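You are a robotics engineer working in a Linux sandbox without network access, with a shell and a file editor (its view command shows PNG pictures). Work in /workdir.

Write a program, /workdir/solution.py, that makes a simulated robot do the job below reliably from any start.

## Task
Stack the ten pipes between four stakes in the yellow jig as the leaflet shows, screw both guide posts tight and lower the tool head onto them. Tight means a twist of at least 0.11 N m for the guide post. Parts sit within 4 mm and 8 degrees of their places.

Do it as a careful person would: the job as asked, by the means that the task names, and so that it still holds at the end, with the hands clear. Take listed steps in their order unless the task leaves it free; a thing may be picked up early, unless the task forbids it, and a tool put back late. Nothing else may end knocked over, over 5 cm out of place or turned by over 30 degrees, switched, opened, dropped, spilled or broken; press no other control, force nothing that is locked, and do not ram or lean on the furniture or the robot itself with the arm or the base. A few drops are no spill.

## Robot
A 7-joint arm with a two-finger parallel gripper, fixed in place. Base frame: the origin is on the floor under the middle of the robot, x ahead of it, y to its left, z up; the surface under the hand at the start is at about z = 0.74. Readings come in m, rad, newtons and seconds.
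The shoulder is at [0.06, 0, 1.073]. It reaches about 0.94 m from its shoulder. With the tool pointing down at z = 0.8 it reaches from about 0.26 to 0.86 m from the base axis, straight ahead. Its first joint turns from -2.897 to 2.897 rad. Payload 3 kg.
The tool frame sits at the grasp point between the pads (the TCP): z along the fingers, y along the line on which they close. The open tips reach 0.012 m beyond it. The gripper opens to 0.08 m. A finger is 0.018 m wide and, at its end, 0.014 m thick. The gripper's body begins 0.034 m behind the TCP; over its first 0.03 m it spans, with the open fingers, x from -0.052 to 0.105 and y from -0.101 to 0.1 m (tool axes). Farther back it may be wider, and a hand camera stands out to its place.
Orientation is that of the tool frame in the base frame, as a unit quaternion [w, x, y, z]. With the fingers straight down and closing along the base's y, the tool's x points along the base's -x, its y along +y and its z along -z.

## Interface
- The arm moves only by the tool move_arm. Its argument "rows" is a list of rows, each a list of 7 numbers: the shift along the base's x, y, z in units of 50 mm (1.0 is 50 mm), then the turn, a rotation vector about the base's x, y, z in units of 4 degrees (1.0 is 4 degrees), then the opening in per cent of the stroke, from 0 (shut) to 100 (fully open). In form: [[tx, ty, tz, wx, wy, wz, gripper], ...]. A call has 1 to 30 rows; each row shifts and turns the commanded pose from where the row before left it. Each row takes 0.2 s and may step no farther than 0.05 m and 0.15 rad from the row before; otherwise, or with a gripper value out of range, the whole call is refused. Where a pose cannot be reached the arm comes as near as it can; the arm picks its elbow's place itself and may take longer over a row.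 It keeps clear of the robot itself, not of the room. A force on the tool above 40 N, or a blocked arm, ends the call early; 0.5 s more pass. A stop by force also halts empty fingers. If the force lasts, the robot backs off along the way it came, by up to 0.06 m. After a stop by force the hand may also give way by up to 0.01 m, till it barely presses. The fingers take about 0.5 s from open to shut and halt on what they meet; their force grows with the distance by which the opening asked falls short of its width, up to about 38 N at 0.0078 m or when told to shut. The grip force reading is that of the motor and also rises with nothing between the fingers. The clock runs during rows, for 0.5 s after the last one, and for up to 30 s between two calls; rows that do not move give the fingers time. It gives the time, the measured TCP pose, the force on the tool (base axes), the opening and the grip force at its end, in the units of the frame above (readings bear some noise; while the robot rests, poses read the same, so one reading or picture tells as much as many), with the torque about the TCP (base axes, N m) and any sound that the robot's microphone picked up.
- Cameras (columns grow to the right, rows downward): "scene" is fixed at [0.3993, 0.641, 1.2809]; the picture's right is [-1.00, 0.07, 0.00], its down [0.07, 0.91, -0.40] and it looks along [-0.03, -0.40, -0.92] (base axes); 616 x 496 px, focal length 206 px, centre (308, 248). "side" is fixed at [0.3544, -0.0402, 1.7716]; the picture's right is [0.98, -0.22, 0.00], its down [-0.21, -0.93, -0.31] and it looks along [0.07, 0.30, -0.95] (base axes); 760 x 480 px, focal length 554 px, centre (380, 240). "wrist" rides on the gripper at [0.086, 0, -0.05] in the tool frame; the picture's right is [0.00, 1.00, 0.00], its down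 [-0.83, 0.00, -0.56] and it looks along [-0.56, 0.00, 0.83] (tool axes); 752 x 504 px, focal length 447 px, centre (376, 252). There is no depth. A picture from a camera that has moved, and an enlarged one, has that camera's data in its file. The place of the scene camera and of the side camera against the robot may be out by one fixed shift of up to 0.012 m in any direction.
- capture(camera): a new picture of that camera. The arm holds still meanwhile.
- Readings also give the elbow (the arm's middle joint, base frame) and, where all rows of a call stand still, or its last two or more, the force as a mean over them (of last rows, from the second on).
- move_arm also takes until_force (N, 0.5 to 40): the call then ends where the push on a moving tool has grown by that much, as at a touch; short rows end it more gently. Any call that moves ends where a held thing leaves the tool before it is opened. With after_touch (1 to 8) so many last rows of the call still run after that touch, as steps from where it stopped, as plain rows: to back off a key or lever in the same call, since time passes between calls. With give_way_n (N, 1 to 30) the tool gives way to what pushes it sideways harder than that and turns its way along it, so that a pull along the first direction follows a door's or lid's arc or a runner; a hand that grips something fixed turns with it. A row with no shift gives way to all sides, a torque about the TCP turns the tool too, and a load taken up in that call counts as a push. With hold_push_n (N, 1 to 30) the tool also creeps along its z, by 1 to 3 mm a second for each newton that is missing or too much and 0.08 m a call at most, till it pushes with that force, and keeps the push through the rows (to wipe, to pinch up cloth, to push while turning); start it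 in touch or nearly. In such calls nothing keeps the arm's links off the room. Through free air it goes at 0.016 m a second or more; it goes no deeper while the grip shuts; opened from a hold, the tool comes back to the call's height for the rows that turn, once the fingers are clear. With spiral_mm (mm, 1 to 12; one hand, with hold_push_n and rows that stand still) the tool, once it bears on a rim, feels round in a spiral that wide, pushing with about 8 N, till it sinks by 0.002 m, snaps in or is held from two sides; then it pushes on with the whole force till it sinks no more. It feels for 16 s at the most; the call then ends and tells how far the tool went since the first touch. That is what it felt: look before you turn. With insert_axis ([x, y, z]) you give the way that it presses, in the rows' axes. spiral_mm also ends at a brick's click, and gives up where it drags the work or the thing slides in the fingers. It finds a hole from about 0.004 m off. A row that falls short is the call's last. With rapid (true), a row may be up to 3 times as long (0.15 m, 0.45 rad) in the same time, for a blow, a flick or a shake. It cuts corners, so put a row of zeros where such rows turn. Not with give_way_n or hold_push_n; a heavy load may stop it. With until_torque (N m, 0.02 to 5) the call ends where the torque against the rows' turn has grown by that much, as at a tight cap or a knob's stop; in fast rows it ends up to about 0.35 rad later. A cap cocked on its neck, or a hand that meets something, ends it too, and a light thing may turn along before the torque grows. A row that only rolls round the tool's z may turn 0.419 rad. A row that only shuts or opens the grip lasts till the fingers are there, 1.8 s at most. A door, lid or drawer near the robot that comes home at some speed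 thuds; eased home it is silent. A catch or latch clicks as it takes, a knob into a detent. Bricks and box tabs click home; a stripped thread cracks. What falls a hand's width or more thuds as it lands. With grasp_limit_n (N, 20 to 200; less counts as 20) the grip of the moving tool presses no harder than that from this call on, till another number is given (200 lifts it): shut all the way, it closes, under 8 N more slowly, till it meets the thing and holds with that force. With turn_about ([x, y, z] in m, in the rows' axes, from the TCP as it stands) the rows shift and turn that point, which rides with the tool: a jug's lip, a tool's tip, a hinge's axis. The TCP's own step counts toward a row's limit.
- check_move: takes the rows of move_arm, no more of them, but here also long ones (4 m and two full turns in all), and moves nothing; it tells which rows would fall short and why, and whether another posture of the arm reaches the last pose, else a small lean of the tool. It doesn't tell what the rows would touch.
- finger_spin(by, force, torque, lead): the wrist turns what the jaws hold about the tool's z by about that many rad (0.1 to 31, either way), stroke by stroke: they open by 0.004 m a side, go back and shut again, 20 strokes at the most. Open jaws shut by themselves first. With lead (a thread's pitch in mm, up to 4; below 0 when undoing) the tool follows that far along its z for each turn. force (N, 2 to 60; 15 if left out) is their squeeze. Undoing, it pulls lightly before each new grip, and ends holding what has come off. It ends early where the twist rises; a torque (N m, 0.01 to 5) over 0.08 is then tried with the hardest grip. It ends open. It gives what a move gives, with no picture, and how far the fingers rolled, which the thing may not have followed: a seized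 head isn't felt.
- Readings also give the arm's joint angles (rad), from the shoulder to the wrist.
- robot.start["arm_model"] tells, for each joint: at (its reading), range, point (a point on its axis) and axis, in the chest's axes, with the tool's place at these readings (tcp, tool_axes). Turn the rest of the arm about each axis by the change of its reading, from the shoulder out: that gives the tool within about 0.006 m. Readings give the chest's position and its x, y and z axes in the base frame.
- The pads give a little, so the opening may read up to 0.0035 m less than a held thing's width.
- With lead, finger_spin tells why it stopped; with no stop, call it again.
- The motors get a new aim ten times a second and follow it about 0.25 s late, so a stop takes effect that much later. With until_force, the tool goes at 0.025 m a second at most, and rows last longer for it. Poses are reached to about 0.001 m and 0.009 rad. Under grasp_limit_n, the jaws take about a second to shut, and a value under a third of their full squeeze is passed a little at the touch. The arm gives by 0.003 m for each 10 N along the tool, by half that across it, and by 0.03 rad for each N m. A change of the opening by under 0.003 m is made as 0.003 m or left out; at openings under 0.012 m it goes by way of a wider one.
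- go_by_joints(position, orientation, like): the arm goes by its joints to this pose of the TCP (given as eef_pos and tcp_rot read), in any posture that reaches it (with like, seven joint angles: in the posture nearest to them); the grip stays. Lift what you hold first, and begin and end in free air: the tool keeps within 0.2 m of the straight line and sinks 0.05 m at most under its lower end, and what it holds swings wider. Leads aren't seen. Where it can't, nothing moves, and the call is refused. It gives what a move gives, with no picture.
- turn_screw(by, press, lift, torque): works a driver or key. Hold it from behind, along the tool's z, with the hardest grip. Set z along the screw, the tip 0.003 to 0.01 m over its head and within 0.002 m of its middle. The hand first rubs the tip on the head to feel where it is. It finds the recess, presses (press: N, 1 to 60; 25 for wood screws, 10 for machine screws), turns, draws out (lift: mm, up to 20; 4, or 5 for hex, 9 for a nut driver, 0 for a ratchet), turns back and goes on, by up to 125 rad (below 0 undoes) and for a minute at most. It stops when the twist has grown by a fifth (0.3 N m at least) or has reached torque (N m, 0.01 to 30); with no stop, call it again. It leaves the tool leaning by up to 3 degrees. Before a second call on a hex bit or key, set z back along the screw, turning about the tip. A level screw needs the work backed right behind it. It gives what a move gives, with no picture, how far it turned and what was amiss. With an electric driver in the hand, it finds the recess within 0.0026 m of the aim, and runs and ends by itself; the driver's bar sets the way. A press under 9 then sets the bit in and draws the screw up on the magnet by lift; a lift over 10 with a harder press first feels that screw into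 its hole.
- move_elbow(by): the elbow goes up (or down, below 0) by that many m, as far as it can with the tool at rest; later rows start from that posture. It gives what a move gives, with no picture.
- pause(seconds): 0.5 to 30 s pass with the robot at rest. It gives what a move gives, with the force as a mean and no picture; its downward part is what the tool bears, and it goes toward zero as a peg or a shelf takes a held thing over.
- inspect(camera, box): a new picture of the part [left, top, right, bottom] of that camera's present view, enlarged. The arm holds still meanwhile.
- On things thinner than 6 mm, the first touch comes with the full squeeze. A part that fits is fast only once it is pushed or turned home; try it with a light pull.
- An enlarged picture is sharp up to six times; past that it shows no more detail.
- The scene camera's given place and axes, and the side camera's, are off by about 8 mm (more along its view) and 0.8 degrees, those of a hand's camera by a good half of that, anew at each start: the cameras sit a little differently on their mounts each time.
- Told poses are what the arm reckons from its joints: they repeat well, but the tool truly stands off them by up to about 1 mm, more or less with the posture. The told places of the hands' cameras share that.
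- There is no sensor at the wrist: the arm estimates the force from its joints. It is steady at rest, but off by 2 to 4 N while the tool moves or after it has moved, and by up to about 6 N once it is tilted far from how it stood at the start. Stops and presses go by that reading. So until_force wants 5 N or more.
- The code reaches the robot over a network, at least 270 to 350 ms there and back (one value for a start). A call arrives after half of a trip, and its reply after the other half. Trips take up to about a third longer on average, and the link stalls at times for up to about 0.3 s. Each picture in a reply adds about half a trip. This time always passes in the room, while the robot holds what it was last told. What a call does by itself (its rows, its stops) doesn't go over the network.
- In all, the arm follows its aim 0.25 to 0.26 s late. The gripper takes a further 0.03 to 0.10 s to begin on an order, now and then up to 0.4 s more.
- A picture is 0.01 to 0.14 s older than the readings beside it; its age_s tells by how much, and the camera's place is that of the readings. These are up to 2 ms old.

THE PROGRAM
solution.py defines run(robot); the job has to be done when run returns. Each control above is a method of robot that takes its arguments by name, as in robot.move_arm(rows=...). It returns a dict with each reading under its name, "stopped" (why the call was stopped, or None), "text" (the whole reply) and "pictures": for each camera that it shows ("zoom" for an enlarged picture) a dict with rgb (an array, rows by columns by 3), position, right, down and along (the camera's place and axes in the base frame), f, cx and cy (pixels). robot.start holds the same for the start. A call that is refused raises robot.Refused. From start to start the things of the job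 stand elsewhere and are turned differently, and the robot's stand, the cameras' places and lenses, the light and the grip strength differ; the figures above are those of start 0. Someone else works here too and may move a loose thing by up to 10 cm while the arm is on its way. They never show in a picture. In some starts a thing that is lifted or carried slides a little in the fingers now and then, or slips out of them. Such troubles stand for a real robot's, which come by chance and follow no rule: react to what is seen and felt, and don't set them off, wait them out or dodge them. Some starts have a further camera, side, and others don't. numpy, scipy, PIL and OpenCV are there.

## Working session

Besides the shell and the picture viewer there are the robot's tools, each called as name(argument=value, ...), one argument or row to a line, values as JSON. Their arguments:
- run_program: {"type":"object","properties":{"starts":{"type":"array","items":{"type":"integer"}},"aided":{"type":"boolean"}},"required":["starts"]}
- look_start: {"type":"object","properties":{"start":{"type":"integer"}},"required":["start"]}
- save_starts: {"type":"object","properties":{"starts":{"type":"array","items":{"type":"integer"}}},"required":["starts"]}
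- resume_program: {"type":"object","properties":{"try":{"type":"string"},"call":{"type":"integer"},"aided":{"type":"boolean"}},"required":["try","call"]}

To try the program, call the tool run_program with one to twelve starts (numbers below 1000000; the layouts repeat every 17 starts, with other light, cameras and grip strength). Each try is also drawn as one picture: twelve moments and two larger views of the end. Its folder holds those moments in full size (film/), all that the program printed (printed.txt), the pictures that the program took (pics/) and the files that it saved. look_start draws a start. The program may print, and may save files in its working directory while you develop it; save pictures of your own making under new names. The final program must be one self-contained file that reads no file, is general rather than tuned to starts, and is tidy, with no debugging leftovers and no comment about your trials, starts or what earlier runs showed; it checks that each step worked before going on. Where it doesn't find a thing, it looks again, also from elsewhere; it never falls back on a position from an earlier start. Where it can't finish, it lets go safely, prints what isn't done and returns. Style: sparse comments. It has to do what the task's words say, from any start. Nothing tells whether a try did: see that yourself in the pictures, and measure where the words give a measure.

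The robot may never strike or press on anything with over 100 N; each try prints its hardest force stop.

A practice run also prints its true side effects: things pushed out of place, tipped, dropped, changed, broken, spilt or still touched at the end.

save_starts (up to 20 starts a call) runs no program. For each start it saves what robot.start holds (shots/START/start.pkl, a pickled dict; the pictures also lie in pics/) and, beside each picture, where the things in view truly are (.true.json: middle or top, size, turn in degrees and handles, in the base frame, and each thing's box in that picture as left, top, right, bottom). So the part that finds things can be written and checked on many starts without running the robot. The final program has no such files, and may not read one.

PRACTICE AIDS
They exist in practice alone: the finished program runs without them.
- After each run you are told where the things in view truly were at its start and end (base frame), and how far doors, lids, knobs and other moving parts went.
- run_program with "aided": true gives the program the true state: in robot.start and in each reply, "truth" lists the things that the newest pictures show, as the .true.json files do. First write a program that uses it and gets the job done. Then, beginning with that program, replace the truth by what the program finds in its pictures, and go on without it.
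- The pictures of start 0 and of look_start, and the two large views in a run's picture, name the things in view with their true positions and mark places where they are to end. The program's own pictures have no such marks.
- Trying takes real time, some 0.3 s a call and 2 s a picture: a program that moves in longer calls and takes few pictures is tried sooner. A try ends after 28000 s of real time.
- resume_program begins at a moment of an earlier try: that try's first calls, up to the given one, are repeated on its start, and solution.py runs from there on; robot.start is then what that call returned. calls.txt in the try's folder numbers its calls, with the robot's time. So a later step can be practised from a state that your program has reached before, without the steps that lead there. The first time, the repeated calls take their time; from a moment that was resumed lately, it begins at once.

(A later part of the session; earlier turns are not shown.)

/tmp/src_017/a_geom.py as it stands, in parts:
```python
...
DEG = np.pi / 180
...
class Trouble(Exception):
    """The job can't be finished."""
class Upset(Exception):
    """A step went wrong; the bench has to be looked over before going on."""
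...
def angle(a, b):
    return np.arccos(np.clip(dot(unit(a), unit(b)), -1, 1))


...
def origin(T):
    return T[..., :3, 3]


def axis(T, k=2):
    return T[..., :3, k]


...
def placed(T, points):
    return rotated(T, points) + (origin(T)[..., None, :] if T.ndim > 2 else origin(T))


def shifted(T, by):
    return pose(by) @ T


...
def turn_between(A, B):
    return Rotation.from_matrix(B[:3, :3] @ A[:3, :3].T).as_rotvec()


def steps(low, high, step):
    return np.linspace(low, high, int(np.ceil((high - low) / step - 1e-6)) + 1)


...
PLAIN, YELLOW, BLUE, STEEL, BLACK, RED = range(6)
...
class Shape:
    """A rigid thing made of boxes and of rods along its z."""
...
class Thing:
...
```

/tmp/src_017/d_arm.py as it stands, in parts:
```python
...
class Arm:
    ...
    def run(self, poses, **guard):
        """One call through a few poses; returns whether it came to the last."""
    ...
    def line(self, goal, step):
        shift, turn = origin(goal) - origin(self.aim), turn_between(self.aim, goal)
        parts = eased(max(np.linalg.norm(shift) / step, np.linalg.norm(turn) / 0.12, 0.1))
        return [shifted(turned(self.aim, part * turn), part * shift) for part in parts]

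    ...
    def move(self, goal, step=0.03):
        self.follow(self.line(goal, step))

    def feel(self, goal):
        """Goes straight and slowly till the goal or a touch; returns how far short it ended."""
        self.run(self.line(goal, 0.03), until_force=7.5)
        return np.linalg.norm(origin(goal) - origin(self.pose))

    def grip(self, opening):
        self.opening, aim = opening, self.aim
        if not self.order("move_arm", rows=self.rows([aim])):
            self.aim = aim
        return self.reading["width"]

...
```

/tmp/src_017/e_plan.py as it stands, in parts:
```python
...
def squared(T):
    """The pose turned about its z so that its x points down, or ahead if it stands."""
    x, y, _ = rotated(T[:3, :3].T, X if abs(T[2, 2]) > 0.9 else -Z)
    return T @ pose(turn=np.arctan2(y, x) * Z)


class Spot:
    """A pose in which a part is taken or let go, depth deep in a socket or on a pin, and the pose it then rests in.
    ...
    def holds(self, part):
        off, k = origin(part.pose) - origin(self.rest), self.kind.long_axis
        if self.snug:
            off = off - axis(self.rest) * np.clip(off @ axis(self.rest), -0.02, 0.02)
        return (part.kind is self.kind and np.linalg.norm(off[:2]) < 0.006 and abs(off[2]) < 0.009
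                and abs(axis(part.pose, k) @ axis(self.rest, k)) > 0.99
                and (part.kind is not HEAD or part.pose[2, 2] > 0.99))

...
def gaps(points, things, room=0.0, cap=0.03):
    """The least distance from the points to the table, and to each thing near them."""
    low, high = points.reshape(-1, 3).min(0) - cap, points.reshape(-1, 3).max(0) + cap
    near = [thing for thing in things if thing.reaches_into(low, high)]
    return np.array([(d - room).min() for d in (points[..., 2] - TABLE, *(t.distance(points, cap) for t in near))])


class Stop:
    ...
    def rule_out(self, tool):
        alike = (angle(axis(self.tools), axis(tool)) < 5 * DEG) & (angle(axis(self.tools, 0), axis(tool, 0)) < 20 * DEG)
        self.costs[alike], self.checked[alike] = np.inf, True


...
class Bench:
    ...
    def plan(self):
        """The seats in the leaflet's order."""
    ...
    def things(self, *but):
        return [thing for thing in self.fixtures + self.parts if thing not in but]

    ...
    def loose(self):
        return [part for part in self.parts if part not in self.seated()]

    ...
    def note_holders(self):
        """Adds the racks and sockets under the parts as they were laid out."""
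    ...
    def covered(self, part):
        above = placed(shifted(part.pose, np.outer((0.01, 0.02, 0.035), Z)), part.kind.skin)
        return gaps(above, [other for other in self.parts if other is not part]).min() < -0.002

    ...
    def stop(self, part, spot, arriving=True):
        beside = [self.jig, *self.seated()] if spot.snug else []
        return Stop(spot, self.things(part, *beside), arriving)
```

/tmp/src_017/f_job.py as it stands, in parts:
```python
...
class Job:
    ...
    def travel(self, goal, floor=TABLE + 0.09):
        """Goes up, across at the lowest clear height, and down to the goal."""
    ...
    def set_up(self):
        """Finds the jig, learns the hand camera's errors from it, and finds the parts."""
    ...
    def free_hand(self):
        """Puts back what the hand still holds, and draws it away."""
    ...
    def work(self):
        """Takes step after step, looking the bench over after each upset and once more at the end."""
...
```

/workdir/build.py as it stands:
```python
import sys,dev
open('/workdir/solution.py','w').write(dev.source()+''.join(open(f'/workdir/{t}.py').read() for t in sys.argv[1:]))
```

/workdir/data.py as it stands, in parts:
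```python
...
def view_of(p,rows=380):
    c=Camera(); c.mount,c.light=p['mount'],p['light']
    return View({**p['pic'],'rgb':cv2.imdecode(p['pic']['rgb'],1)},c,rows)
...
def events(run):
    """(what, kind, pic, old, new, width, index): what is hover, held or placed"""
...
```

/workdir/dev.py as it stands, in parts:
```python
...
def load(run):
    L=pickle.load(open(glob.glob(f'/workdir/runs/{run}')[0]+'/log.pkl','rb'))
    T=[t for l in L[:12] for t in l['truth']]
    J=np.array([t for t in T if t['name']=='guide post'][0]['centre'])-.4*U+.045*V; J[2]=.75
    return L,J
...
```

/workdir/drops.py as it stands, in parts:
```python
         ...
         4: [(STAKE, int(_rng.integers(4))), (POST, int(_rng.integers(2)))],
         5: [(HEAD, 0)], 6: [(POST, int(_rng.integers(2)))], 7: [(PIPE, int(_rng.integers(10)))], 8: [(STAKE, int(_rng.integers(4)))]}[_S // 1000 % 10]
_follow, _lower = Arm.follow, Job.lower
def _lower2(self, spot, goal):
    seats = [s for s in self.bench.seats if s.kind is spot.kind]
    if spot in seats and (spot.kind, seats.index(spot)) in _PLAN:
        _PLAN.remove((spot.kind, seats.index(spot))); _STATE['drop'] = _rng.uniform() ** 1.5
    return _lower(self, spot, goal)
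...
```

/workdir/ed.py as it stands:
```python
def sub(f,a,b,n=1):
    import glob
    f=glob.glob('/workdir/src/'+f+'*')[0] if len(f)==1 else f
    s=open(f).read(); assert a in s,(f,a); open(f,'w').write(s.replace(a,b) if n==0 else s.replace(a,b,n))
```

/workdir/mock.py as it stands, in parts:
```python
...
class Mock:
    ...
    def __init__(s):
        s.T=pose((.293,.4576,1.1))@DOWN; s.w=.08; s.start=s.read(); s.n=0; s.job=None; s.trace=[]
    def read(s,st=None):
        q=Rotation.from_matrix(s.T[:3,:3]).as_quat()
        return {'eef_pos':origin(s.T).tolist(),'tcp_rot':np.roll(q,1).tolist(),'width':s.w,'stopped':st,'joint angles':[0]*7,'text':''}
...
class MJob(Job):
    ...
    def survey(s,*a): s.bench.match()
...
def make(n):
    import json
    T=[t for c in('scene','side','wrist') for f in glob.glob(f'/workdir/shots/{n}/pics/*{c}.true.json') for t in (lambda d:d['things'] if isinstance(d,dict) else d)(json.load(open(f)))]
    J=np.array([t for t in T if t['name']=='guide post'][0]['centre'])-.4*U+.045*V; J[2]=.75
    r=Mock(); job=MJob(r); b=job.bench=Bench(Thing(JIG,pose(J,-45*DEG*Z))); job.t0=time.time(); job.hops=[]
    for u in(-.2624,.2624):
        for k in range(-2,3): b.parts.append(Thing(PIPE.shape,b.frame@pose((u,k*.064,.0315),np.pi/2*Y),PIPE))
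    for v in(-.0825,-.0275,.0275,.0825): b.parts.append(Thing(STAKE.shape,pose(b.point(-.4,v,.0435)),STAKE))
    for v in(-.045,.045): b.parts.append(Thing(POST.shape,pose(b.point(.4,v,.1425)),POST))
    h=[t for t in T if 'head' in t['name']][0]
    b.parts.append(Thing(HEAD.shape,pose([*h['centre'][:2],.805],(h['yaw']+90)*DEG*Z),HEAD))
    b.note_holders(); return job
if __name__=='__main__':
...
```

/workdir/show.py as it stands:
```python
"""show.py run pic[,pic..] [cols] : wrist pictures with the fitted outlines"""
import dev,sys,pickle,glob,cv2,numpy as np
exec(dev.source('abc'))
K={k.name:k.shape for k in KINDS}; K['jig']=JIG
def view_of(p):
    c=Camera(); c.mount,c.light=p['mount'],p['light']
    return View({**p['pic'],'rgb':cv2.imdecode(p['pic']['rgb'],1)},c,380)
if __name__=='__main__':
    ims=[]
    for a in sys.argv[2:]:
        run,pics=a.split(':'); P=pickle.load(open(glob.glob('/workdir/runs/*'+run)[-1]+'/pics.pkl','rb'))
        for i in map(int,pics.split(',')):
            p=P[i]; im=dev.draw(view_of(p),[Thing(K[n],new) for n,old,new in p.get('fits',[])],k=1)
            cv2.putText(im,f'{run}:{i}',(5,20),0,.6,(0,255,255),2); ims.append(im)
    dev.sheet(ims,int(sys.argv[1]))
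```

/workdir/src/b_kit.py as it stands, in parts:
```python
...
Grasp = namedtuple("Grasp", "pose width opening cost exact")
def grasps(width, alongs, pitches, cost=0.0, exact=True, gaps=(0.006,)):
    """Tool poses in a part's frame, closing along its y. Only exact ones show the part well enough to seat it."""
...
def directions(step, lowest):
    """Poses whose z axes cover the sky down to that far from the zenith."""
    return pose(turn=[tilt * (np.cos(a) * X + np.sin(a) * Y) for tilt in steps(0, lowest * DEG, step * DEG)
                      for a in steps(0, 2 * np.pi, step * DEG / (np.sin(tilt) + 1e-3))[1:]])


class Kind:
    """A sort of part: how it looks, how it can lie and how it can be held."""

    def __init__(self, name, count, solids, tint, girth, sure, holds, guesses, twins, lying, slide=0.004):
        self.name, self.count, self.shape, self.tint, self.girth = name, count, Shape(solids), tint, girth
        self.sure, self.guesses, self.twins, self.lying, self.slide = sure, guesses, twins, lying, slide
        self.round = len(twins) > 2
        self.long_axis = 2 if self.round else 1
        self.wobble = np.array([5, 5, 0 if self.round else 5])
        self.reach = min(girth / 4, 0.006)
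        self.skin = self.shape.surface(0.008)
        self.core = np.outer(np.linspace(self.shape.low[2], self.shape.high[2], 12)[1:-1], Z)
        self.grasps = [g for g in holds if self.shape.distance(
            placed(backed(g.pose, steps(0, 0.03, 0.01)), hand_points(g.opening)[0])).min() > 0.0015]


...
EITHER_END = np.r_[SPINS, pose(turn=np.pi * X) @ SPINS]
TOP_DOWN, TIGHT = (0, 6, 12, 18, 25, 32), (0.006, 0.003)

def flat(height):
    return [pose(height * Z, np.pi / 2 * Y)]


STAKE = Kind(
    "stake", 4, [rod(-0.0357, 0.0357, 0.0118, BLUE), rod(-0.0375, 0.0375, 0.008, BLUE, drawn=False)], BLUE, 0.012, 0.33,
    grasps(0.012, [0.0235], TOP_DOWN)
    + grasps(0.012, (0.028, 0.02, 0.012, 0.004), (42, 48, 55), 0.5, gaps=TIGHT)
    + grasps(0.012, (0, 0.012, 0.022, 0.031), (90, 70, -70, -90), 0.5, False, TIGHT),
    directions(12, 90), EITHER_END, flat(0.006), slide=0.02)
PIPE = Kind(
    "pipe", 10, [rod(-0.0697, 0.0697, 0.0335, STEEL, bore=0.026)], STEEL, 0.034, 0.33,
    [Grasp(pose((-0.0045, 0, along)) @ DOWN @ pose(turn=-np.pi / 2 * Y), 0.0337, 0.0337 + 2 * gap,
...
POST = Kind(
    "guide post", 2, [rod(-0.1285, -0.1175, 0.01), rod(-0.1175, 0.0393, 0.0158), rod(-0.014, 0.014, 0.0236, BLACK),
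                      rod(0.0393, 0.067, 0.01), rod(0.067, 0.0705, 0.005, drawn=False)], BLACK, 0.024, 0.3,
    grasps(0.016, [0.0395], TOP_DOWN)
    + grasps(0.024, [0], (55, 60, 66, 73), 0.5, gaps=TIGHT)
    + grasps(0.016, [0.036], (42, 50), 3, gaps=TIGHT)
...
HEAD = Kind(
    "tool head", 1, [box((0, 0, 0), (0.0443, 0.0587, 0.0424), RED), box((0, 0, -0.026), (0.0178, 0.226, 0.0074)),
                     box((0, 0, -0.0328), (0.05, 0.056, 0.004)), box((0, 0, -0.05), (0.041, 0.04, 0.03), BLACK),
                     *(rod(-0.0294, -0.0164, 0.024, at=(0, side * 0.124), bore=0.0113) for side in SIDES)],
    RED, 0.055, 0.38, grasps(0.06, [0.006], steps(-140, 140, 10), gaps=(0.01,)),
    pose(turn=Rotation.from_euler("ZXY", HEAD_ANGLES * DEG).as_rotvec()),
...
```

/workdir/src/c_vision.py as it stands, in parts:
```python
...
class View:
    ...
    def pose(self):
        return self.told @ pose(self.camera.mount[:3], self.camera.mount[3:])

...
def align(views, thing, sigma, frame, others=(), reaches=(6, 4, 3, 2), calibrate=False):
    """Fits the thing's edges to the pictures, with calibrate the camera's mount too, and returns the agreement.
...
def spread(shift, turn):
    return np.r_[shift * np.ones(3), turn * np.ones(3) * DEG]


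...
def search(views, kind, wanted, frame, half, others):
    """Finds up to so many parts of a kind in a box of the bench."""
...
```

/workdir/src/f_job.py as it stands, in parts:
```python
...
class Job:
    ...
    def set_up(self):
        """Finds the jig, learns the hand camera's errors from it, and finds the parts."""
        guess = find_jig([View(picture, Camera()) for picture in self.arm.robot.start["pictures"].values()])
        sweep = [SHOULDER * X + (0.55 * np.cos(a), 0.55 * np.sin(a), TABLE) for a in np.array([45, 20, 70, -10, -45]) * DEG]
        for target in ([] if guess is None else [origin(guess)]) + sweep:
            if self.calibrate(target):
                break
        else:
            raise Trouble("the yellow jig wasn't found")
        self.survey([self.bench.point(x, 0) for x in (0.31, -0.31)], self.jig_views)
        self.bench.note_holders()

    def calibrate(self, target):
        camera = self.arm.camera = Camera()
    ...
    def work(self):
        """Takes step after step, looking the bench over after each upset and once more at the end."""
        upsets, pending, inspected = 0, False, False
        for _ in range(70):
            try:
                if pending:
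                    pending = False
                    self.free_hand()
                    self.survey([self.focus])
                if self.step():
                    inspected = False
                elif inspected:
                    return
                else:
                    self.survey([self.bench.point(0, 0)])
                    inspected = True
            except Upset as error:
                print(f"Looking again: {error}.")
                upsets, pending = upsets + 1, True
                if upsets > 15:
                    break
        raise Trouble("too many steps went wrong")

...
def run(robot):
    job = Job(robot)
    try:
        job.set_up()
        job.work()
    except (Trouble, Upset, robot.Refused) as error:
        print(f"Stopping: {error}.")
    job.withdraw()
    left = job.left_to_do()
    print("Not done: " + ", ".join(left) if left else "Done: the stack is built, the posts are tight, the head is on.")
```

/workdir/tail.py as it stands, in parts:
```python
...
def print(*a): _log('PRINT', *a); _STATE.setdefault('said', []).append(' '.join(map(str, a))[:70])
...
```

```bash
cd /workdir && python -c "import mujoco" 2>&1 | tail -1; cp -r src /tmp/src_018pre && cat > /tmp/e1.py <<'EOF'
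from ed import sub
sub('b','''    grasps(0.012, [0.0235], TOP_DOWN)
''','''    grasps(0.012, [0.0125], TOP_DOWN) + grasps(0.012, [0.0235], TOP_DOWN, 0.8)
''')
sub('b','''0.5, False, TIGHT),
    directions(12, 90), EITHER_END, flat(0.006), slide=0.02)''','''0.5, False, TIGHT)
    + [Grasp(pose((-0.007, aside, 0), np.pi / 2 * Y) @ pose(turn=np.pi / 2 * X * 0) @ pose(turn=np.pi / 2 * Z), 0.075, 0.08, 4 + 200 * abs(aside), False)
       for aside in (0, 0.0045, -0.0045)],
    directions(12, 90), EITHER_END, flat(0.006), slide=0.02)'''.replace(' @ pose(turn=np.pi / 2 * X * 0)',''))
sub('e','''    def __init__(self, kind, T, depth=0.0, rest=None, snug=False, touch=True):
        if kind.round and not snug:
            T = squared(T)
        self.kind, self.pose, self.depth, self.snug, self.touch = kind, T, depth, snug, touch
''','''    def __init__(self, kind, T, depth=0.0, rest=None, snug=False, touch=True, pull=0 * Z):
        if kind.round and not snug:
            T = squared(T)
        self.kind, self.pose, self.depth, self.snug, self.touch, self.pull = kind, T, depth, snug, touch, pull
        self.hover = depth + 0.018 + (kind.sag if depth else 0)
''')
sub('b','''lying, slide=0.004):''','''lying, slide=0.004, sag=0.0):''')
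sub('b','''        self.round = len(twins) > 2
''','''        self.sag, self.round = sag, len(twins) > 2
''')
sub('b','flat(0.006), slide=0.02)','flat(0.006), slide=0.02, sag=0.027)')
sub('b','SPINS, flat(0.012))','SPINS, flat(0.012), sag=0.027)')
sub('e','''        raised = shifted(tool, np.outer((0.5, 1), (self.spot.depth + 0.02) * Z))
''','''        raised = shifted(tool, self.spot.pull + np.outer((0, 0.3, 0.6, 1), self.spot.hover * Z))
''')
sub('e','''    def rule_out(self, tool):
        alike = (angle(axis(self.tools), axis(tool)) < 5 * DEG) & (angle(axis(self.tools, 0), axis(tool, 0)) < 20 * DEG)
        self.costs[alike], self.checked[alike] = np.inf, True
''','''    def avoid(self, tool, cost=np.inf):
        """Makes the poses that are like this one dearer."""
        alike = (angle(axis(self.tools), axis(tool)) < 5 * DEG) & (angle(axis(self.tools, 0), axis(tool, 0)) < 20 * DEG)
        self.costs[alike & (np.linalg.norm(origin(self.tools) - origin(tool), axis=-1) < 0.03)] += cost
        self.checked |= np.isinf(self.costs)
''')
sub('f','rule_out(take)','avoid(take)'); sub('f','rule_out(leave)','avoid(leave)')
sub('e','''    def covered(self, part):
        above = placed(shifted(part.pose, np.outer((0.01, 0.02, 0.035), Z)), part.kind.skin)
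        return gaps(above, [other for other in self.parts if other is not part]).min() < -0.002
''','''    def covered(self, part, by=None, moved=0 * Z):
        above = placed(shifted(part.pose, moved + np.outer((0.01, 0.02, 0.035), Z)), part.kind.skin)
        return gaps(above, [other for other in by or self.parts if other is not part]).min() < -0.002

    def source(self, part):
        """The part's spot, with the pull that gets it out from under the stack; None if it is trapped."""
        if not self.covered(part):
            depth = max([spot.depth for spot in self.homes + self.seats if spot.holds(part)], default=0.0)
            return Spot(part.kind, part.pose, depth)
        if self.covered(part, self.loose()):
            return None
        for length in sorted(steps(-0.14, 0.14, 0.01), key=abs)[3:]:
            pull = length * axis(part.pose, part.kind.long_axis) + 0.002 * Z
            swept = placed(shifted(part.pose, np.outer(steps(0.1, 1, 0.1), pull)), part.kind.skin)
            if (gaps(swept, self.things(part)).min() > -0.003
                    and not self.covered(part, moved=pull * (1 - 0.01 / abs(length)))):
                return Spot(part.kind, part.pose, pull=pull)
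        return None
''')
sub('f','''        bench, arm = self.bench, self.arm
        depth = max([spot.depth for spot in bench.homes + bench.seats if spot.holds(part)], default=0.0)
        stops = [bench.stop(part, Spot(part.kind, part.pose, depth), arriving=False),
                 *(bench.stop(part, spot) for spot in (*by_way_of, *goals))]
''','''        bench, arm, source = self.bench, self.arm, self.bench.source(part)
        if source is None:
            return None
        stops = [bench.stop(part, source, arriving=False), *(bench.stop(part, spot) for spot in (*by_way_of, *goals))]
        for tool in self.misses:
            stops[0].avoid(tool, 2)
''')
sub('f','stops[0].spot, start','source, start')
sub('f','''        if self.bench.covered(part):
            return False
        hold = self.plan(part, goals)
''','''        hold = self.plan(part, goals)
''')
sub('f','''        self.tight, self.sighted, self.pushes = set(), set(), Counter()
''','''        self.tight, self.sighted, self.misses = set(), set(), []
        self.pushes, self.searches = Counter(), Counter()
''')
sub('f','''            points = np.r_[points, placed(self.in_hand, self.load.kind.skin)]
''','''            skin = placed(self.in_hand, self.load.kind.skin)
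            points = np.r_[points, skin, skin - self.load.kind.sag * start[2, :3]]
''')
sub('f','''        if score < 0.65 * part.kind.sure:
            self.bench.parts.remove(part)
            raise Upset(f"a {part.kind.name} isn't where it should be")
''','''        if score < 0.65 * part.kind.sure:
            raise self.doubt(part, f"a {part.kind.name} isn't where it should be")

    def doubt(self, part, why):
        """Forgets where the part is, so that it is looked for afresh."""
        self.bench.parts.remove(part)
        return Upset(why)
''')
sub('f','''        if arm.feel(tool) > 0.003:
            raise Upset("something is in the hand's way")
        if arm.reading''','''        if arm.feel(tool) > 0.003:
            self.misses.append(tool)
            raise self.doubt(part, "something is in the hand's way")
        if arm.reading''')
sub('f','''            arm.grip(grasp.opening)
            raise Upset(f"the {part.kind.name} isn't between the fingers")
''','''            arm.grip(grasp.opening)
            self.misses.append(arm.pose)
            raise self.doubt(part, f"the {part.kind.name} isn't between the fingers")
''')
sub('f','''        taken = arm.aim
        arm.move(shifted(taken, (hold.source.depth + 0.015) * Z), 0.015)
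        if abs(arm.reading["width"] - width) > 0.002:
            arm.feel(taken)
            self.load = None
            raise Upset(f"the {part.kind.name} slid in the fingers")
''','''        taken = shifted(arm.aim, hold.source.pull)
        if hold.source.pull.any():
            arm.run(arm.line(taken, 0.02), until_force=15)
        arm.move(shifted(taken, (hold.source.depth + 0.015) * Z), 0.015)
        if abs(arm.reading["width"] - width) > 0.002:
            arm.feel(taken)
            self.load = None
            raise self.doubt(part, f"the {part.kind.name} slid in the fingers")
''')
sub('f','''        self.travel(shifted(goal @ np.linalg.inv(self.in_hand), (spot.depth + 0.018) * Z))
''','''        self.travel(shifted(goal @ np.linalg.inv(self.in_hand), spot.hover * Z))
''')
sub('f','''(tool[2, 3] + spot.depth + 0.018 - arm.pose[2, 3]) * Z))''','''(tool[2, 3] + spot.hover - arm.pose[2, 3]) * Z))''')
sub('f','''            self.bench.parts.remove(pipe)
            raise Upset("a pipe isn't in its seat")
''','''            raise self.doubt(pipe, "a pipe isn't in its seat")
''')
sub('f','''                raise Trouble(f"no {seat.kind.name} can be brought to its place")
            return True
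''','''                self.look_afresh(seat)
            return True
''')
sub('f','''    def step(self):
''','''    def look_afresh(self, seat):
        """Searches anew for the parts of which none could be brought to the seat."""
        bench = self.bench
        self.searches[seat] += 1
        if self.searches[seat] > 2:
            raise Trouble(f"no {seat.kind.name} can be brought to its place")
        parts = [part for part in bench.loose() if part.kind is seat.kind]
        bench.parts = [part for part in bench.parts if part not in parts]
        self.survey([origin(part.pose) for part in parts[:2]] or [origin(seat.pose)])

    def step(self):
''')
EOF
PYTHONPATH=/workdir python /tmp/e1.py && python - <<'EOF'
import dev
exec(dev.source('ab'))
print(len(STAKE.grasps)); print(np.round(STAKE.grasps[-1].pose,3), STAKE.grasps[-1][1:])
EOF
timeout 550 python mock.py 0 1 2 3 4 5 6 7 8 9 10 11 12 13 14 15 16 | paste - - 
```

```text
223
[[ 0.    -0.     1.    -0.007]
 [ 1.     0.     0.    -0.004]
 [-0.     1.     0.     0.   ]
 [ 0.     0.     0.     1.   ]] (0.075, 0.08, 4.9, False)
layout 0 [0.477  0.3217 0.74  ]	17 254.20000000000002
layout 1 [0.548  0.3927 0.74  ]	17 253.20000000000002
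layout 2 [0.407  0.3927 0.74  ]	17 253.60000000000002
layout 3 [0.548  0.3927 0.74  ]	17 253.4
layout 4 [0.513  0.3567 0.74  ]	17 253.4
layout 5 [0.513  0.4277 0.74  ]	17 252.8
layout 6 [0.477  0.3927 0.74  ]	17 252.8
layout 7 [0.513  0.4277 0.74  ]	17 252.20000000000002
layout 8 [0.442  0.4277 0.74  ]	17 252.60000000000002
layout 9 [0.548  0.3927 0.74  ]	17 253.60000000000002
layout 10 [0.407  0.4627 0.74  ]	17 252.20000000000002
layout 11 [0.477  0.4627 0.74  ]	17 251.8
layout 12 [0.583  0.4277 0.74  ]	18 263.40000000000003
layout 13 [0.477  0.4627 0.74  ]	17 252.20000000000002
layout 14 [0.548  0.3927 0.74  ]	17 253.4
layout 15 [0.442  0.4277 0.74  ]	17 252.60000000000002
layout 16 [0.477  0.3927 0.74  ]	17 252.8
```

```bash
cd /workdir && cat > t_confirm.py <<'EOF'
exec(open('data.py').read())
R={}
rng=np.random.default_rng(0)
for run in sorted(r for a in sys.argv[1:] for r in glob.glob('runs/'+a+'*')):
    ev=events(run)
    for what,kind,p,old,new,w,i in ev:
        if what=='hover' and kind is HEAD:
            v=view_of(p); row=[]
            def conf(T):
                part=Thing(kind.shape,T,kind)
                s=align([v],part,spread(np.array([0.002, 0.002, 0.0005]), np.array([0.2, 0.2, 1])),pose(origin(T)),())
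                return s,np.linalg.norm(origin(part.pose)-origin(new))*1e3,np.linalg.norm(turn_between(part.pose,new))/DEG
            row=['%.2f'%conf(old)[0]]
            for d in ((.005,0,0),(.01,0,0),(-.01,0,0),(.02,0,0),(0,.005,0),(0,.01,0),(0,.02,0),(0,.04,0)):
                row.append('%.2f/%2.0f'%conf(old@pose(d))[:2])
            for a in (4,8,15): s,e,t=conf(old@pose(turn=a*DEG*Z)); row.append('%.2f/%2.0f'%(s,t))
            print(run[-4:],*row)
EOF
python t_confirm.py 017 013; for k in stake pipe "guide post" "tool head"; do echo $k; grep -h "align $k 1 pic" runs/01[0237]*/log.txt | sed 's/.*pic [0-9]* //' | cut -d' ' -f1 | sort -n | awk '{a[NR]=$1} END{print NR,a[1],a[2],a[3],a[4],a[5],a[int(NR*.05)],a[int(NR/2)]}'; done
```

```text
t316 0.50 0.51/ 2 0.21/ 9 0.18/11 0.16/18 0.36/ 6 0.28/10 0.26/20 0.15/40 0.34/ 3 0.20/ 8 0.16/15
t317 0.45 0.42/ 3 0.16/ 9 0.14/11 0.15/18 0.33/ 5 0.27/10 0.24/20 0.13/40 0.33/ 3 0.17/ 8 0.16/15
t318 0.45 0.49/ 2 0.18/ 8 0.13/10 0.16/22 0.36/ 5 0.29/10 0.26/20 0.15/39 0.33/ 3 0.18/ 8 0.14/15
t318 0.49 0.39/ 3 0.18/ 9 0.14/10 0.15/18 0.42/ 3 0.31/10 0.28/20 0.15/39 0.32/ 3 0.22/ 8 0.20/15
t319 0.14 0.18/ 7 0.17/11 0.15/ 9 0.15/21 0.13/ 6 0.15/10 0.13/21 0.13/41 0.14/ 4 0.14/ 8 0.13/15
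t320 0.47 0.31/ 4 0.15/ 9 0.19/ 8 0.23/22 0.37/ 5 0.31/10 0.27/21 0.13/40 0.32/ 3 0.21/ 8 0.21/15
t321 0.48 0.55/ 1 0.18/ 8 0.17/11 0.24/21 0.37/ 6 0.29/10 0.25/20 0.12/40 0.34/ 3 0.23/ 8 0.19/15
t322 0.44 0.44/ 0 0.25/ 8 0.17/10 0.16/18 0.30/ 5 0.28/ 9 0.24/21 0.12/40 0.34/ 4 0.25/ 8 0.19/15
t324 0.50 0.50/ 2 0.12/10 0.13/10 0.17/19 0.36/ 6 0.29/10 0.26/21 0.15/40 0.33/ 3 0.19/ 8 0.18/15
t325 0.49 0.33/ 3 0.18/ 9 0.16/11 0.14/18 0.38/ 6 0.30/10 0.27/21 0.15/41 0.32/ 3 0.20/ 8 0.21/15
t326 0.48 0.37/ 3 0.17/ 9 0.13/11 0.13/18 0.35/ 6 0.29/10 0.26/20 0.15/40 0.33/ 3 0.18/ 8 0.17/15
t327 0.12 0.12/ 6 0.11/ 9 0.10/11 0.10/20 0.12/ 5 0.11/10 0.11/20 0.06/40 0.12/ 4 0.13/ 9 0.11/15
t327 0.47 0.54/ 1 0.19/ 8 0.16/12 0.17/18 0.39/ 5 0.28/10 0.26/20 0.14/40 0.35/ 3 0.23/ 8 0.17/15
t328 0.47 0.31/ 4 0.18/ 9 0.16/10 0.19/22 0.38/ 5 0.27/10 0.25/20 0.14/40 0.35/ 3 0.19/ 8 0.22/14
t329 0.48 0.41/ 4 0.31/ 7 0.19/ 9 0.20/18 0.42/ 3 0.31/10 0.28/19 0.17/40 0.38/ 4 0.25/ 7 0.20/15
t330 0.45 0.42/ 3 0.19/ 9 0.19/10 0.17/18 0.34/ 5 0.29/10 0.25/19 0.14/40 0.39/ 3 0.27/ 7 0.18/15
stake
253 0.30 0.31 0.31 0.32 0.32 0.35 0.46
pipe
656 0.19 0.19 0.20 0.20 0.20 0.27 0.41
guide post
247 0.14 0.14 0.25 0.27 0.27 0.29 0.37
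tool head
64 0.12 0.14 0.41 0.42 0.42 0.41 0.45
```

```bash
cd /workdir && cat > /tmp/sc.py <<'EOF'
import glob,re,numpy as np
R={}
for f in sorted(glob.glob('/workdir/runs/01[0-7]*/log.txt')):
    st=None
    for l in open(f):
        if 'PLAN' in l: st='hover'
        if 'TIGHTEN' in l: st='hover2'
        if 'PRINT' in l: st=None
        if 'inhand' in l: st='placed'
        if 'finger_spin' in l: st='spun'
        m=re.search(r'align (stake|pipe|guide post|tool head) 1 pic (\d+) (\S+)',l)
        if m and st: R.setdefault((m[1],st),[]).append((float(m[3]),f.split('/')[-2][9:]+':'+m[2])); st=None
for k,v in sorted(R.items()):
    v.sort(); print(k,len(v),v[:5],v[len(v)//2][0])
EOF
python /tmp/sc.py
```

```text
('guide post', 'hover') 89 [(0.3, '325:65'), (0.33, '329:53'), (0.36, '2005:65'), (0.36, '322:53'), (0.37, '314:62')] 0.42
('guide post', 'hover2') 78 [(0.28, '328:56'), (0.29, '3010:63'), (0.29, '304:56'), (0.29, '314:65'), (0.3, '308:59')] 0.36
('guide post', 'placed') 72 [(0.27, '328:55'), (0.29, '314:64'), (0.3, '304:55'), (0.3, '308:58'), (0.3, '330:55')] 0.36
('guide post', 'spun') 77 [(0.22, '2005:70'), (0.25, '312:62'), (0.27, '2008:71'), (0.27, '327:63'), (0.28, '1002:82')] 0.35
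('pipe', 'hover') 434 [(0.19, '310:59'), (0.24, '1001:49'), (0.32, '323:98'), (0.33, '2008:47'), (0.34, '320:47')] 0.47
('pipe', 'placed') 389 [(0.19, '310:68'), (0.2, '309:37'), (0.2, '309:52'), (0.2, '310:37'), (0.2, '310:55')] 0.37
('stake', 'hover') 175 [(0.38, '305:11'), (0.38, '314:20'), (0.39, '304:11'), (0.39, '304:14'), (0.39, '307:26')] 0.5
('stake', 'placed') 154 [(0.3, '314:22'), (0.31, '307:34'), (0.31, '314:25'), (0.32, '314:31'), (0.34, '304:16')] 0.44
('tool head', 'hover') 43 [(0.12, '327:64'), (0.14, '319:81'), (0.31, '1004:80'), (0.43, '2005:75'), (0.44, '305:63')] 0.47
('tool head', 'placed') 33 [(0.41, '328:65'), (0.42, '2006:73'), (0.42, '3010:72'), (0.42, '308:68'), (0.42, '310:84')] 0.44
```

```bash
cd /workdir && grep -n -B3 -A8 "tool head 1 pic 80" runs/014_start1004/log.txt | cut -c1-220; grep "search tool head" runs/014_start1004/log.txt | cut -c1-150; python show.py 2 start1004:80,81
```

```text
273- 946.0    finger_spin {'by': 1, 'force': 30, 'torque': 0.21, 'lead': 1.5} z 0.9294 F [-0.4, -0.9, -1.2] Tz -0.06 w 0.0257 the twist at the wrist rose to the torque asked for ['fingers rolled: 0.035', 'strokes: 2']
274- 950.6    align guide post 1 pic 79 0.36 moved [ 0.4 -0.  -2.6] turn 0.1 err [248.7   0.5  -1. ]
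275- 950.6 PLAN tool head 1 0 t 0.0 [   1. -134.   70.] tilt 1 yaw 5 span 0.409 -> [ -0.   0. 228.] tilt 0 yaw 7 span 0.547 g [0. 0. 6.]
276: 955.7    align tool head 1 pic 80 0.31 moved [-0.4  1.1  0. ] turn 0.7 err [ 1.5 -0.2 -1.3]
277- 960.7    move_arm {'until_force': 7.5} z 0.8102 F [0.0, -0.8, 0.9] Tz 0.05 w 0.0795  
278- 960.7    feel short 0.8
279- 962.4    grip 0.0605 37.1 [0.4, 0.36, 0.22, 2.4, -0.18, 0.4, 0.02]
280- 967.5    inhand tool head pic 81 0.42 n 1 w 0.0605 moved [0.  2.1 0.1] turn 0.3 err [-0.9  2.7 -2.2]
281- 971.1    move_arm {'until_force': 7.5} z 0.9923 F [0.5, -0.3, -4.4] Tz 0.09 w 0.0602 stopped in row 2: TOUCH 
282- 971.1    feel short 29.5
283- 978.1    move_arm {'hold_push_n': 9, 'spiral_mm': 4, 'insert_axis': [0, 0, -1]} z 0.9659 F [-0.2, -0.9, -3.1] Tz 0.0 w 0.06 stopped in row 5: it sank and bears again, or is held from two sides ['the tool went since 
284- 982.9    align tool head 1 pic 82 0.45 moved [ 1.   0.2 -1.5] turn 0.1 err [ 0.9 -0.2 -1.9]
  60.1 search tool head 1 of 1 views 10 pic 10 t 1.2 [0.44] [   4. -135.   65.] [-0.0, 0.01, 1.0]
```

View /workdir/v/a.png

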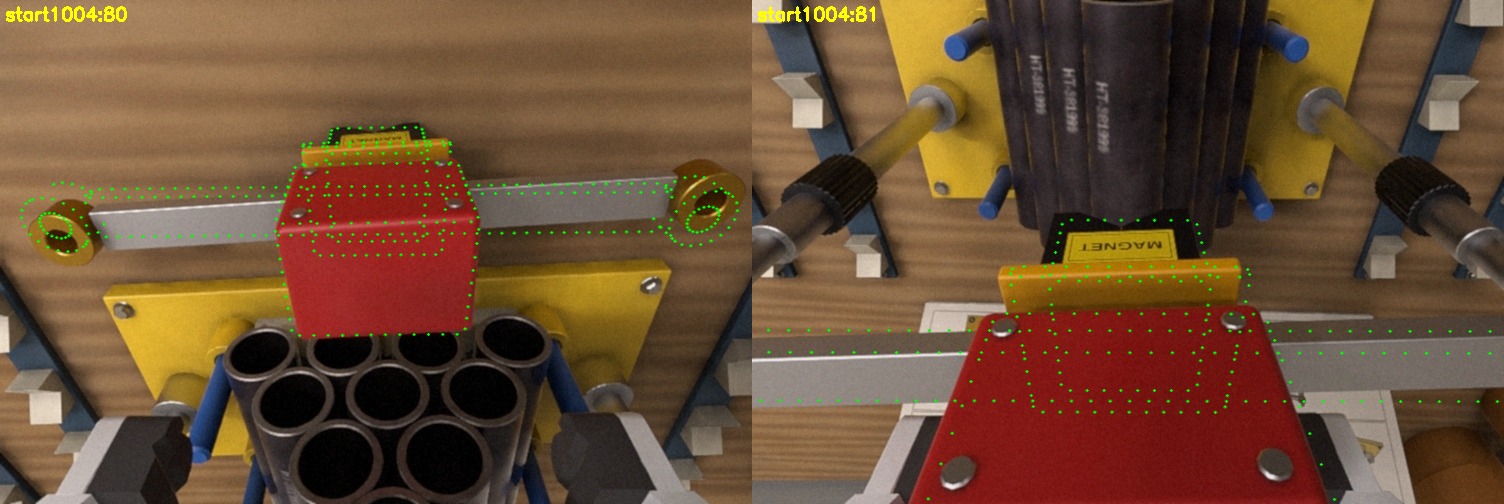

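```bash
cd /workdir && cat > /tmp/e2.py <<'EOF'
from ed import sub
sub('b','''class Kind:
    """A sort of part: how it looks, how it can lie and how it can be held."""

    def __init__(self, name, count, solids, tint, girth, sure, holds, guesses, twins, lying, slide=0.004, sag=0.0):
        self.name, self.count, self.shape, self.tint, self.girth = name, count, Shape(solids), tint, girth
        self.sure, self.guesses, self.twins, self.lying, self.slide = sure, guesses, twins, lying, slide
''','''class Kind:
    """A sort of part: how it looks, how it can lie and how it can be held.

    scores are the agreements that find such a part, and that confirm one; sag is how far it can slide in the grip."""

    def __init__(self, name, count, solids, tint, girth, scores, holds, guesses, twins, lying, slide=0.004, sag=0.0):
        self.name, self.count, self.shape, self.tint, self.girth = name, count, Shape(solids), tint, girth
        self.sure, self.likely = scores
        self.guesses, self.twins, self.lying, self.slide = guesses, twins, lying, slide
''')
sub('b','''drawn=False)], BLUE, 0.012, 0.33,
''','''drawn=False)],
    BLUE, 0.012, (0.33, 0.22),
''')
sub('b','STEEL, 0.034, 0.33,','STEEL, 0.034, (0.33, 0.21),')
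sub('b','''drawn=False)], BLACK, 0.024, 0.3,
''','''drawn=False)],
    BLACK, 0.024, (0.3, 0.19),
''')
sub('b','RED, 0.055, 0.38,','RED, 0.055, (0.38, 0.35),')
sub('b','''    + [Grasp(pose((-0.007, aside, 0), np.pi / 2 * Y) @ pose(turn=np.pi / 2 * Z), 0.075, 0.08, 4 + 200 * abs(aside), False)
       for aside in (0, 0.0045, -0.0045)],''','''    + [Grasp(pose((-0.007, aside, 0)) @ END_TO_END, 0.075, 0.08, 4 + 200 * abs(aside), False)
       for aside in (0, 0.0045, -0.0045)],''')
sub('b','''TOP_DOWN, TIGHT =''','''END_TO_END = pose(turn=np.pi / 2 * Y) @ pose(turn=np.pi / 2 * Z)
TOP_DOWN, TIGHT =''')
sub('f','score < 0.65 * part.kind.sure','score < part.kind.likely')
sub('f','''    job = Job(robot)
    try:
        job.set_up()
        job.work()
    except (Trouble, Upset, robot.Refused) as error:''','''    job = Job(robot)
    try:
        job.work()
    except (Trouble, robot.Refused) as error:''')
sub('f','''            try:
                if pending:
                    pending = False
                    self.free_hand()
                    self.survey([self.focus])
''','''            try:
                if self.focus is None:
                    self.set_up()
                elif pending:
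                    self.free_hand()
                    self.survey([self.focus])
                pending = False
''')
sub('f','''        self.bench.note_holders()
''','''        self.bench.note_holders()
        self.focus = origin(self.bench.frame)
''')
sub('mock.py','b.note_holders(); return job','b.note_holders(); job.focus=origin(b.frame); return job')
sub('drops.py','''8: [(STAKE, int(_rng.integers(4)))]}''','''8: [(STAKE, int(_rng.integers(4)))],
         9: [(STAKE, 0), (STAKE, 1), (STAKE, 2), (STAKE, 3), (POST, 0), (POST, 1)]}''')
sub('drops.py','''_STATE['drop'] = _rng.uniform() ** 1.5''','''_STATE['drop'] = _rng.uniform() * 0.85''')
EOF
PYTHONPATH=/workdir python /tmp/e2.py && timeout 550 python mock.py 0 1 2 12 | paste - - ; python build.py tail drops
```

```text
layout 0 [0.477  0.3217 0.74  ]	17 254.20000000000002
layout 1 [0.548  0.3927 0.74  ]	17 253.20000000000002
layout 2 [0.407  0.3927 0.74  ]	17 253.60000000000002
layout 12 [0.583  0.4277 0.74  ]	18 263.40000000000003
```

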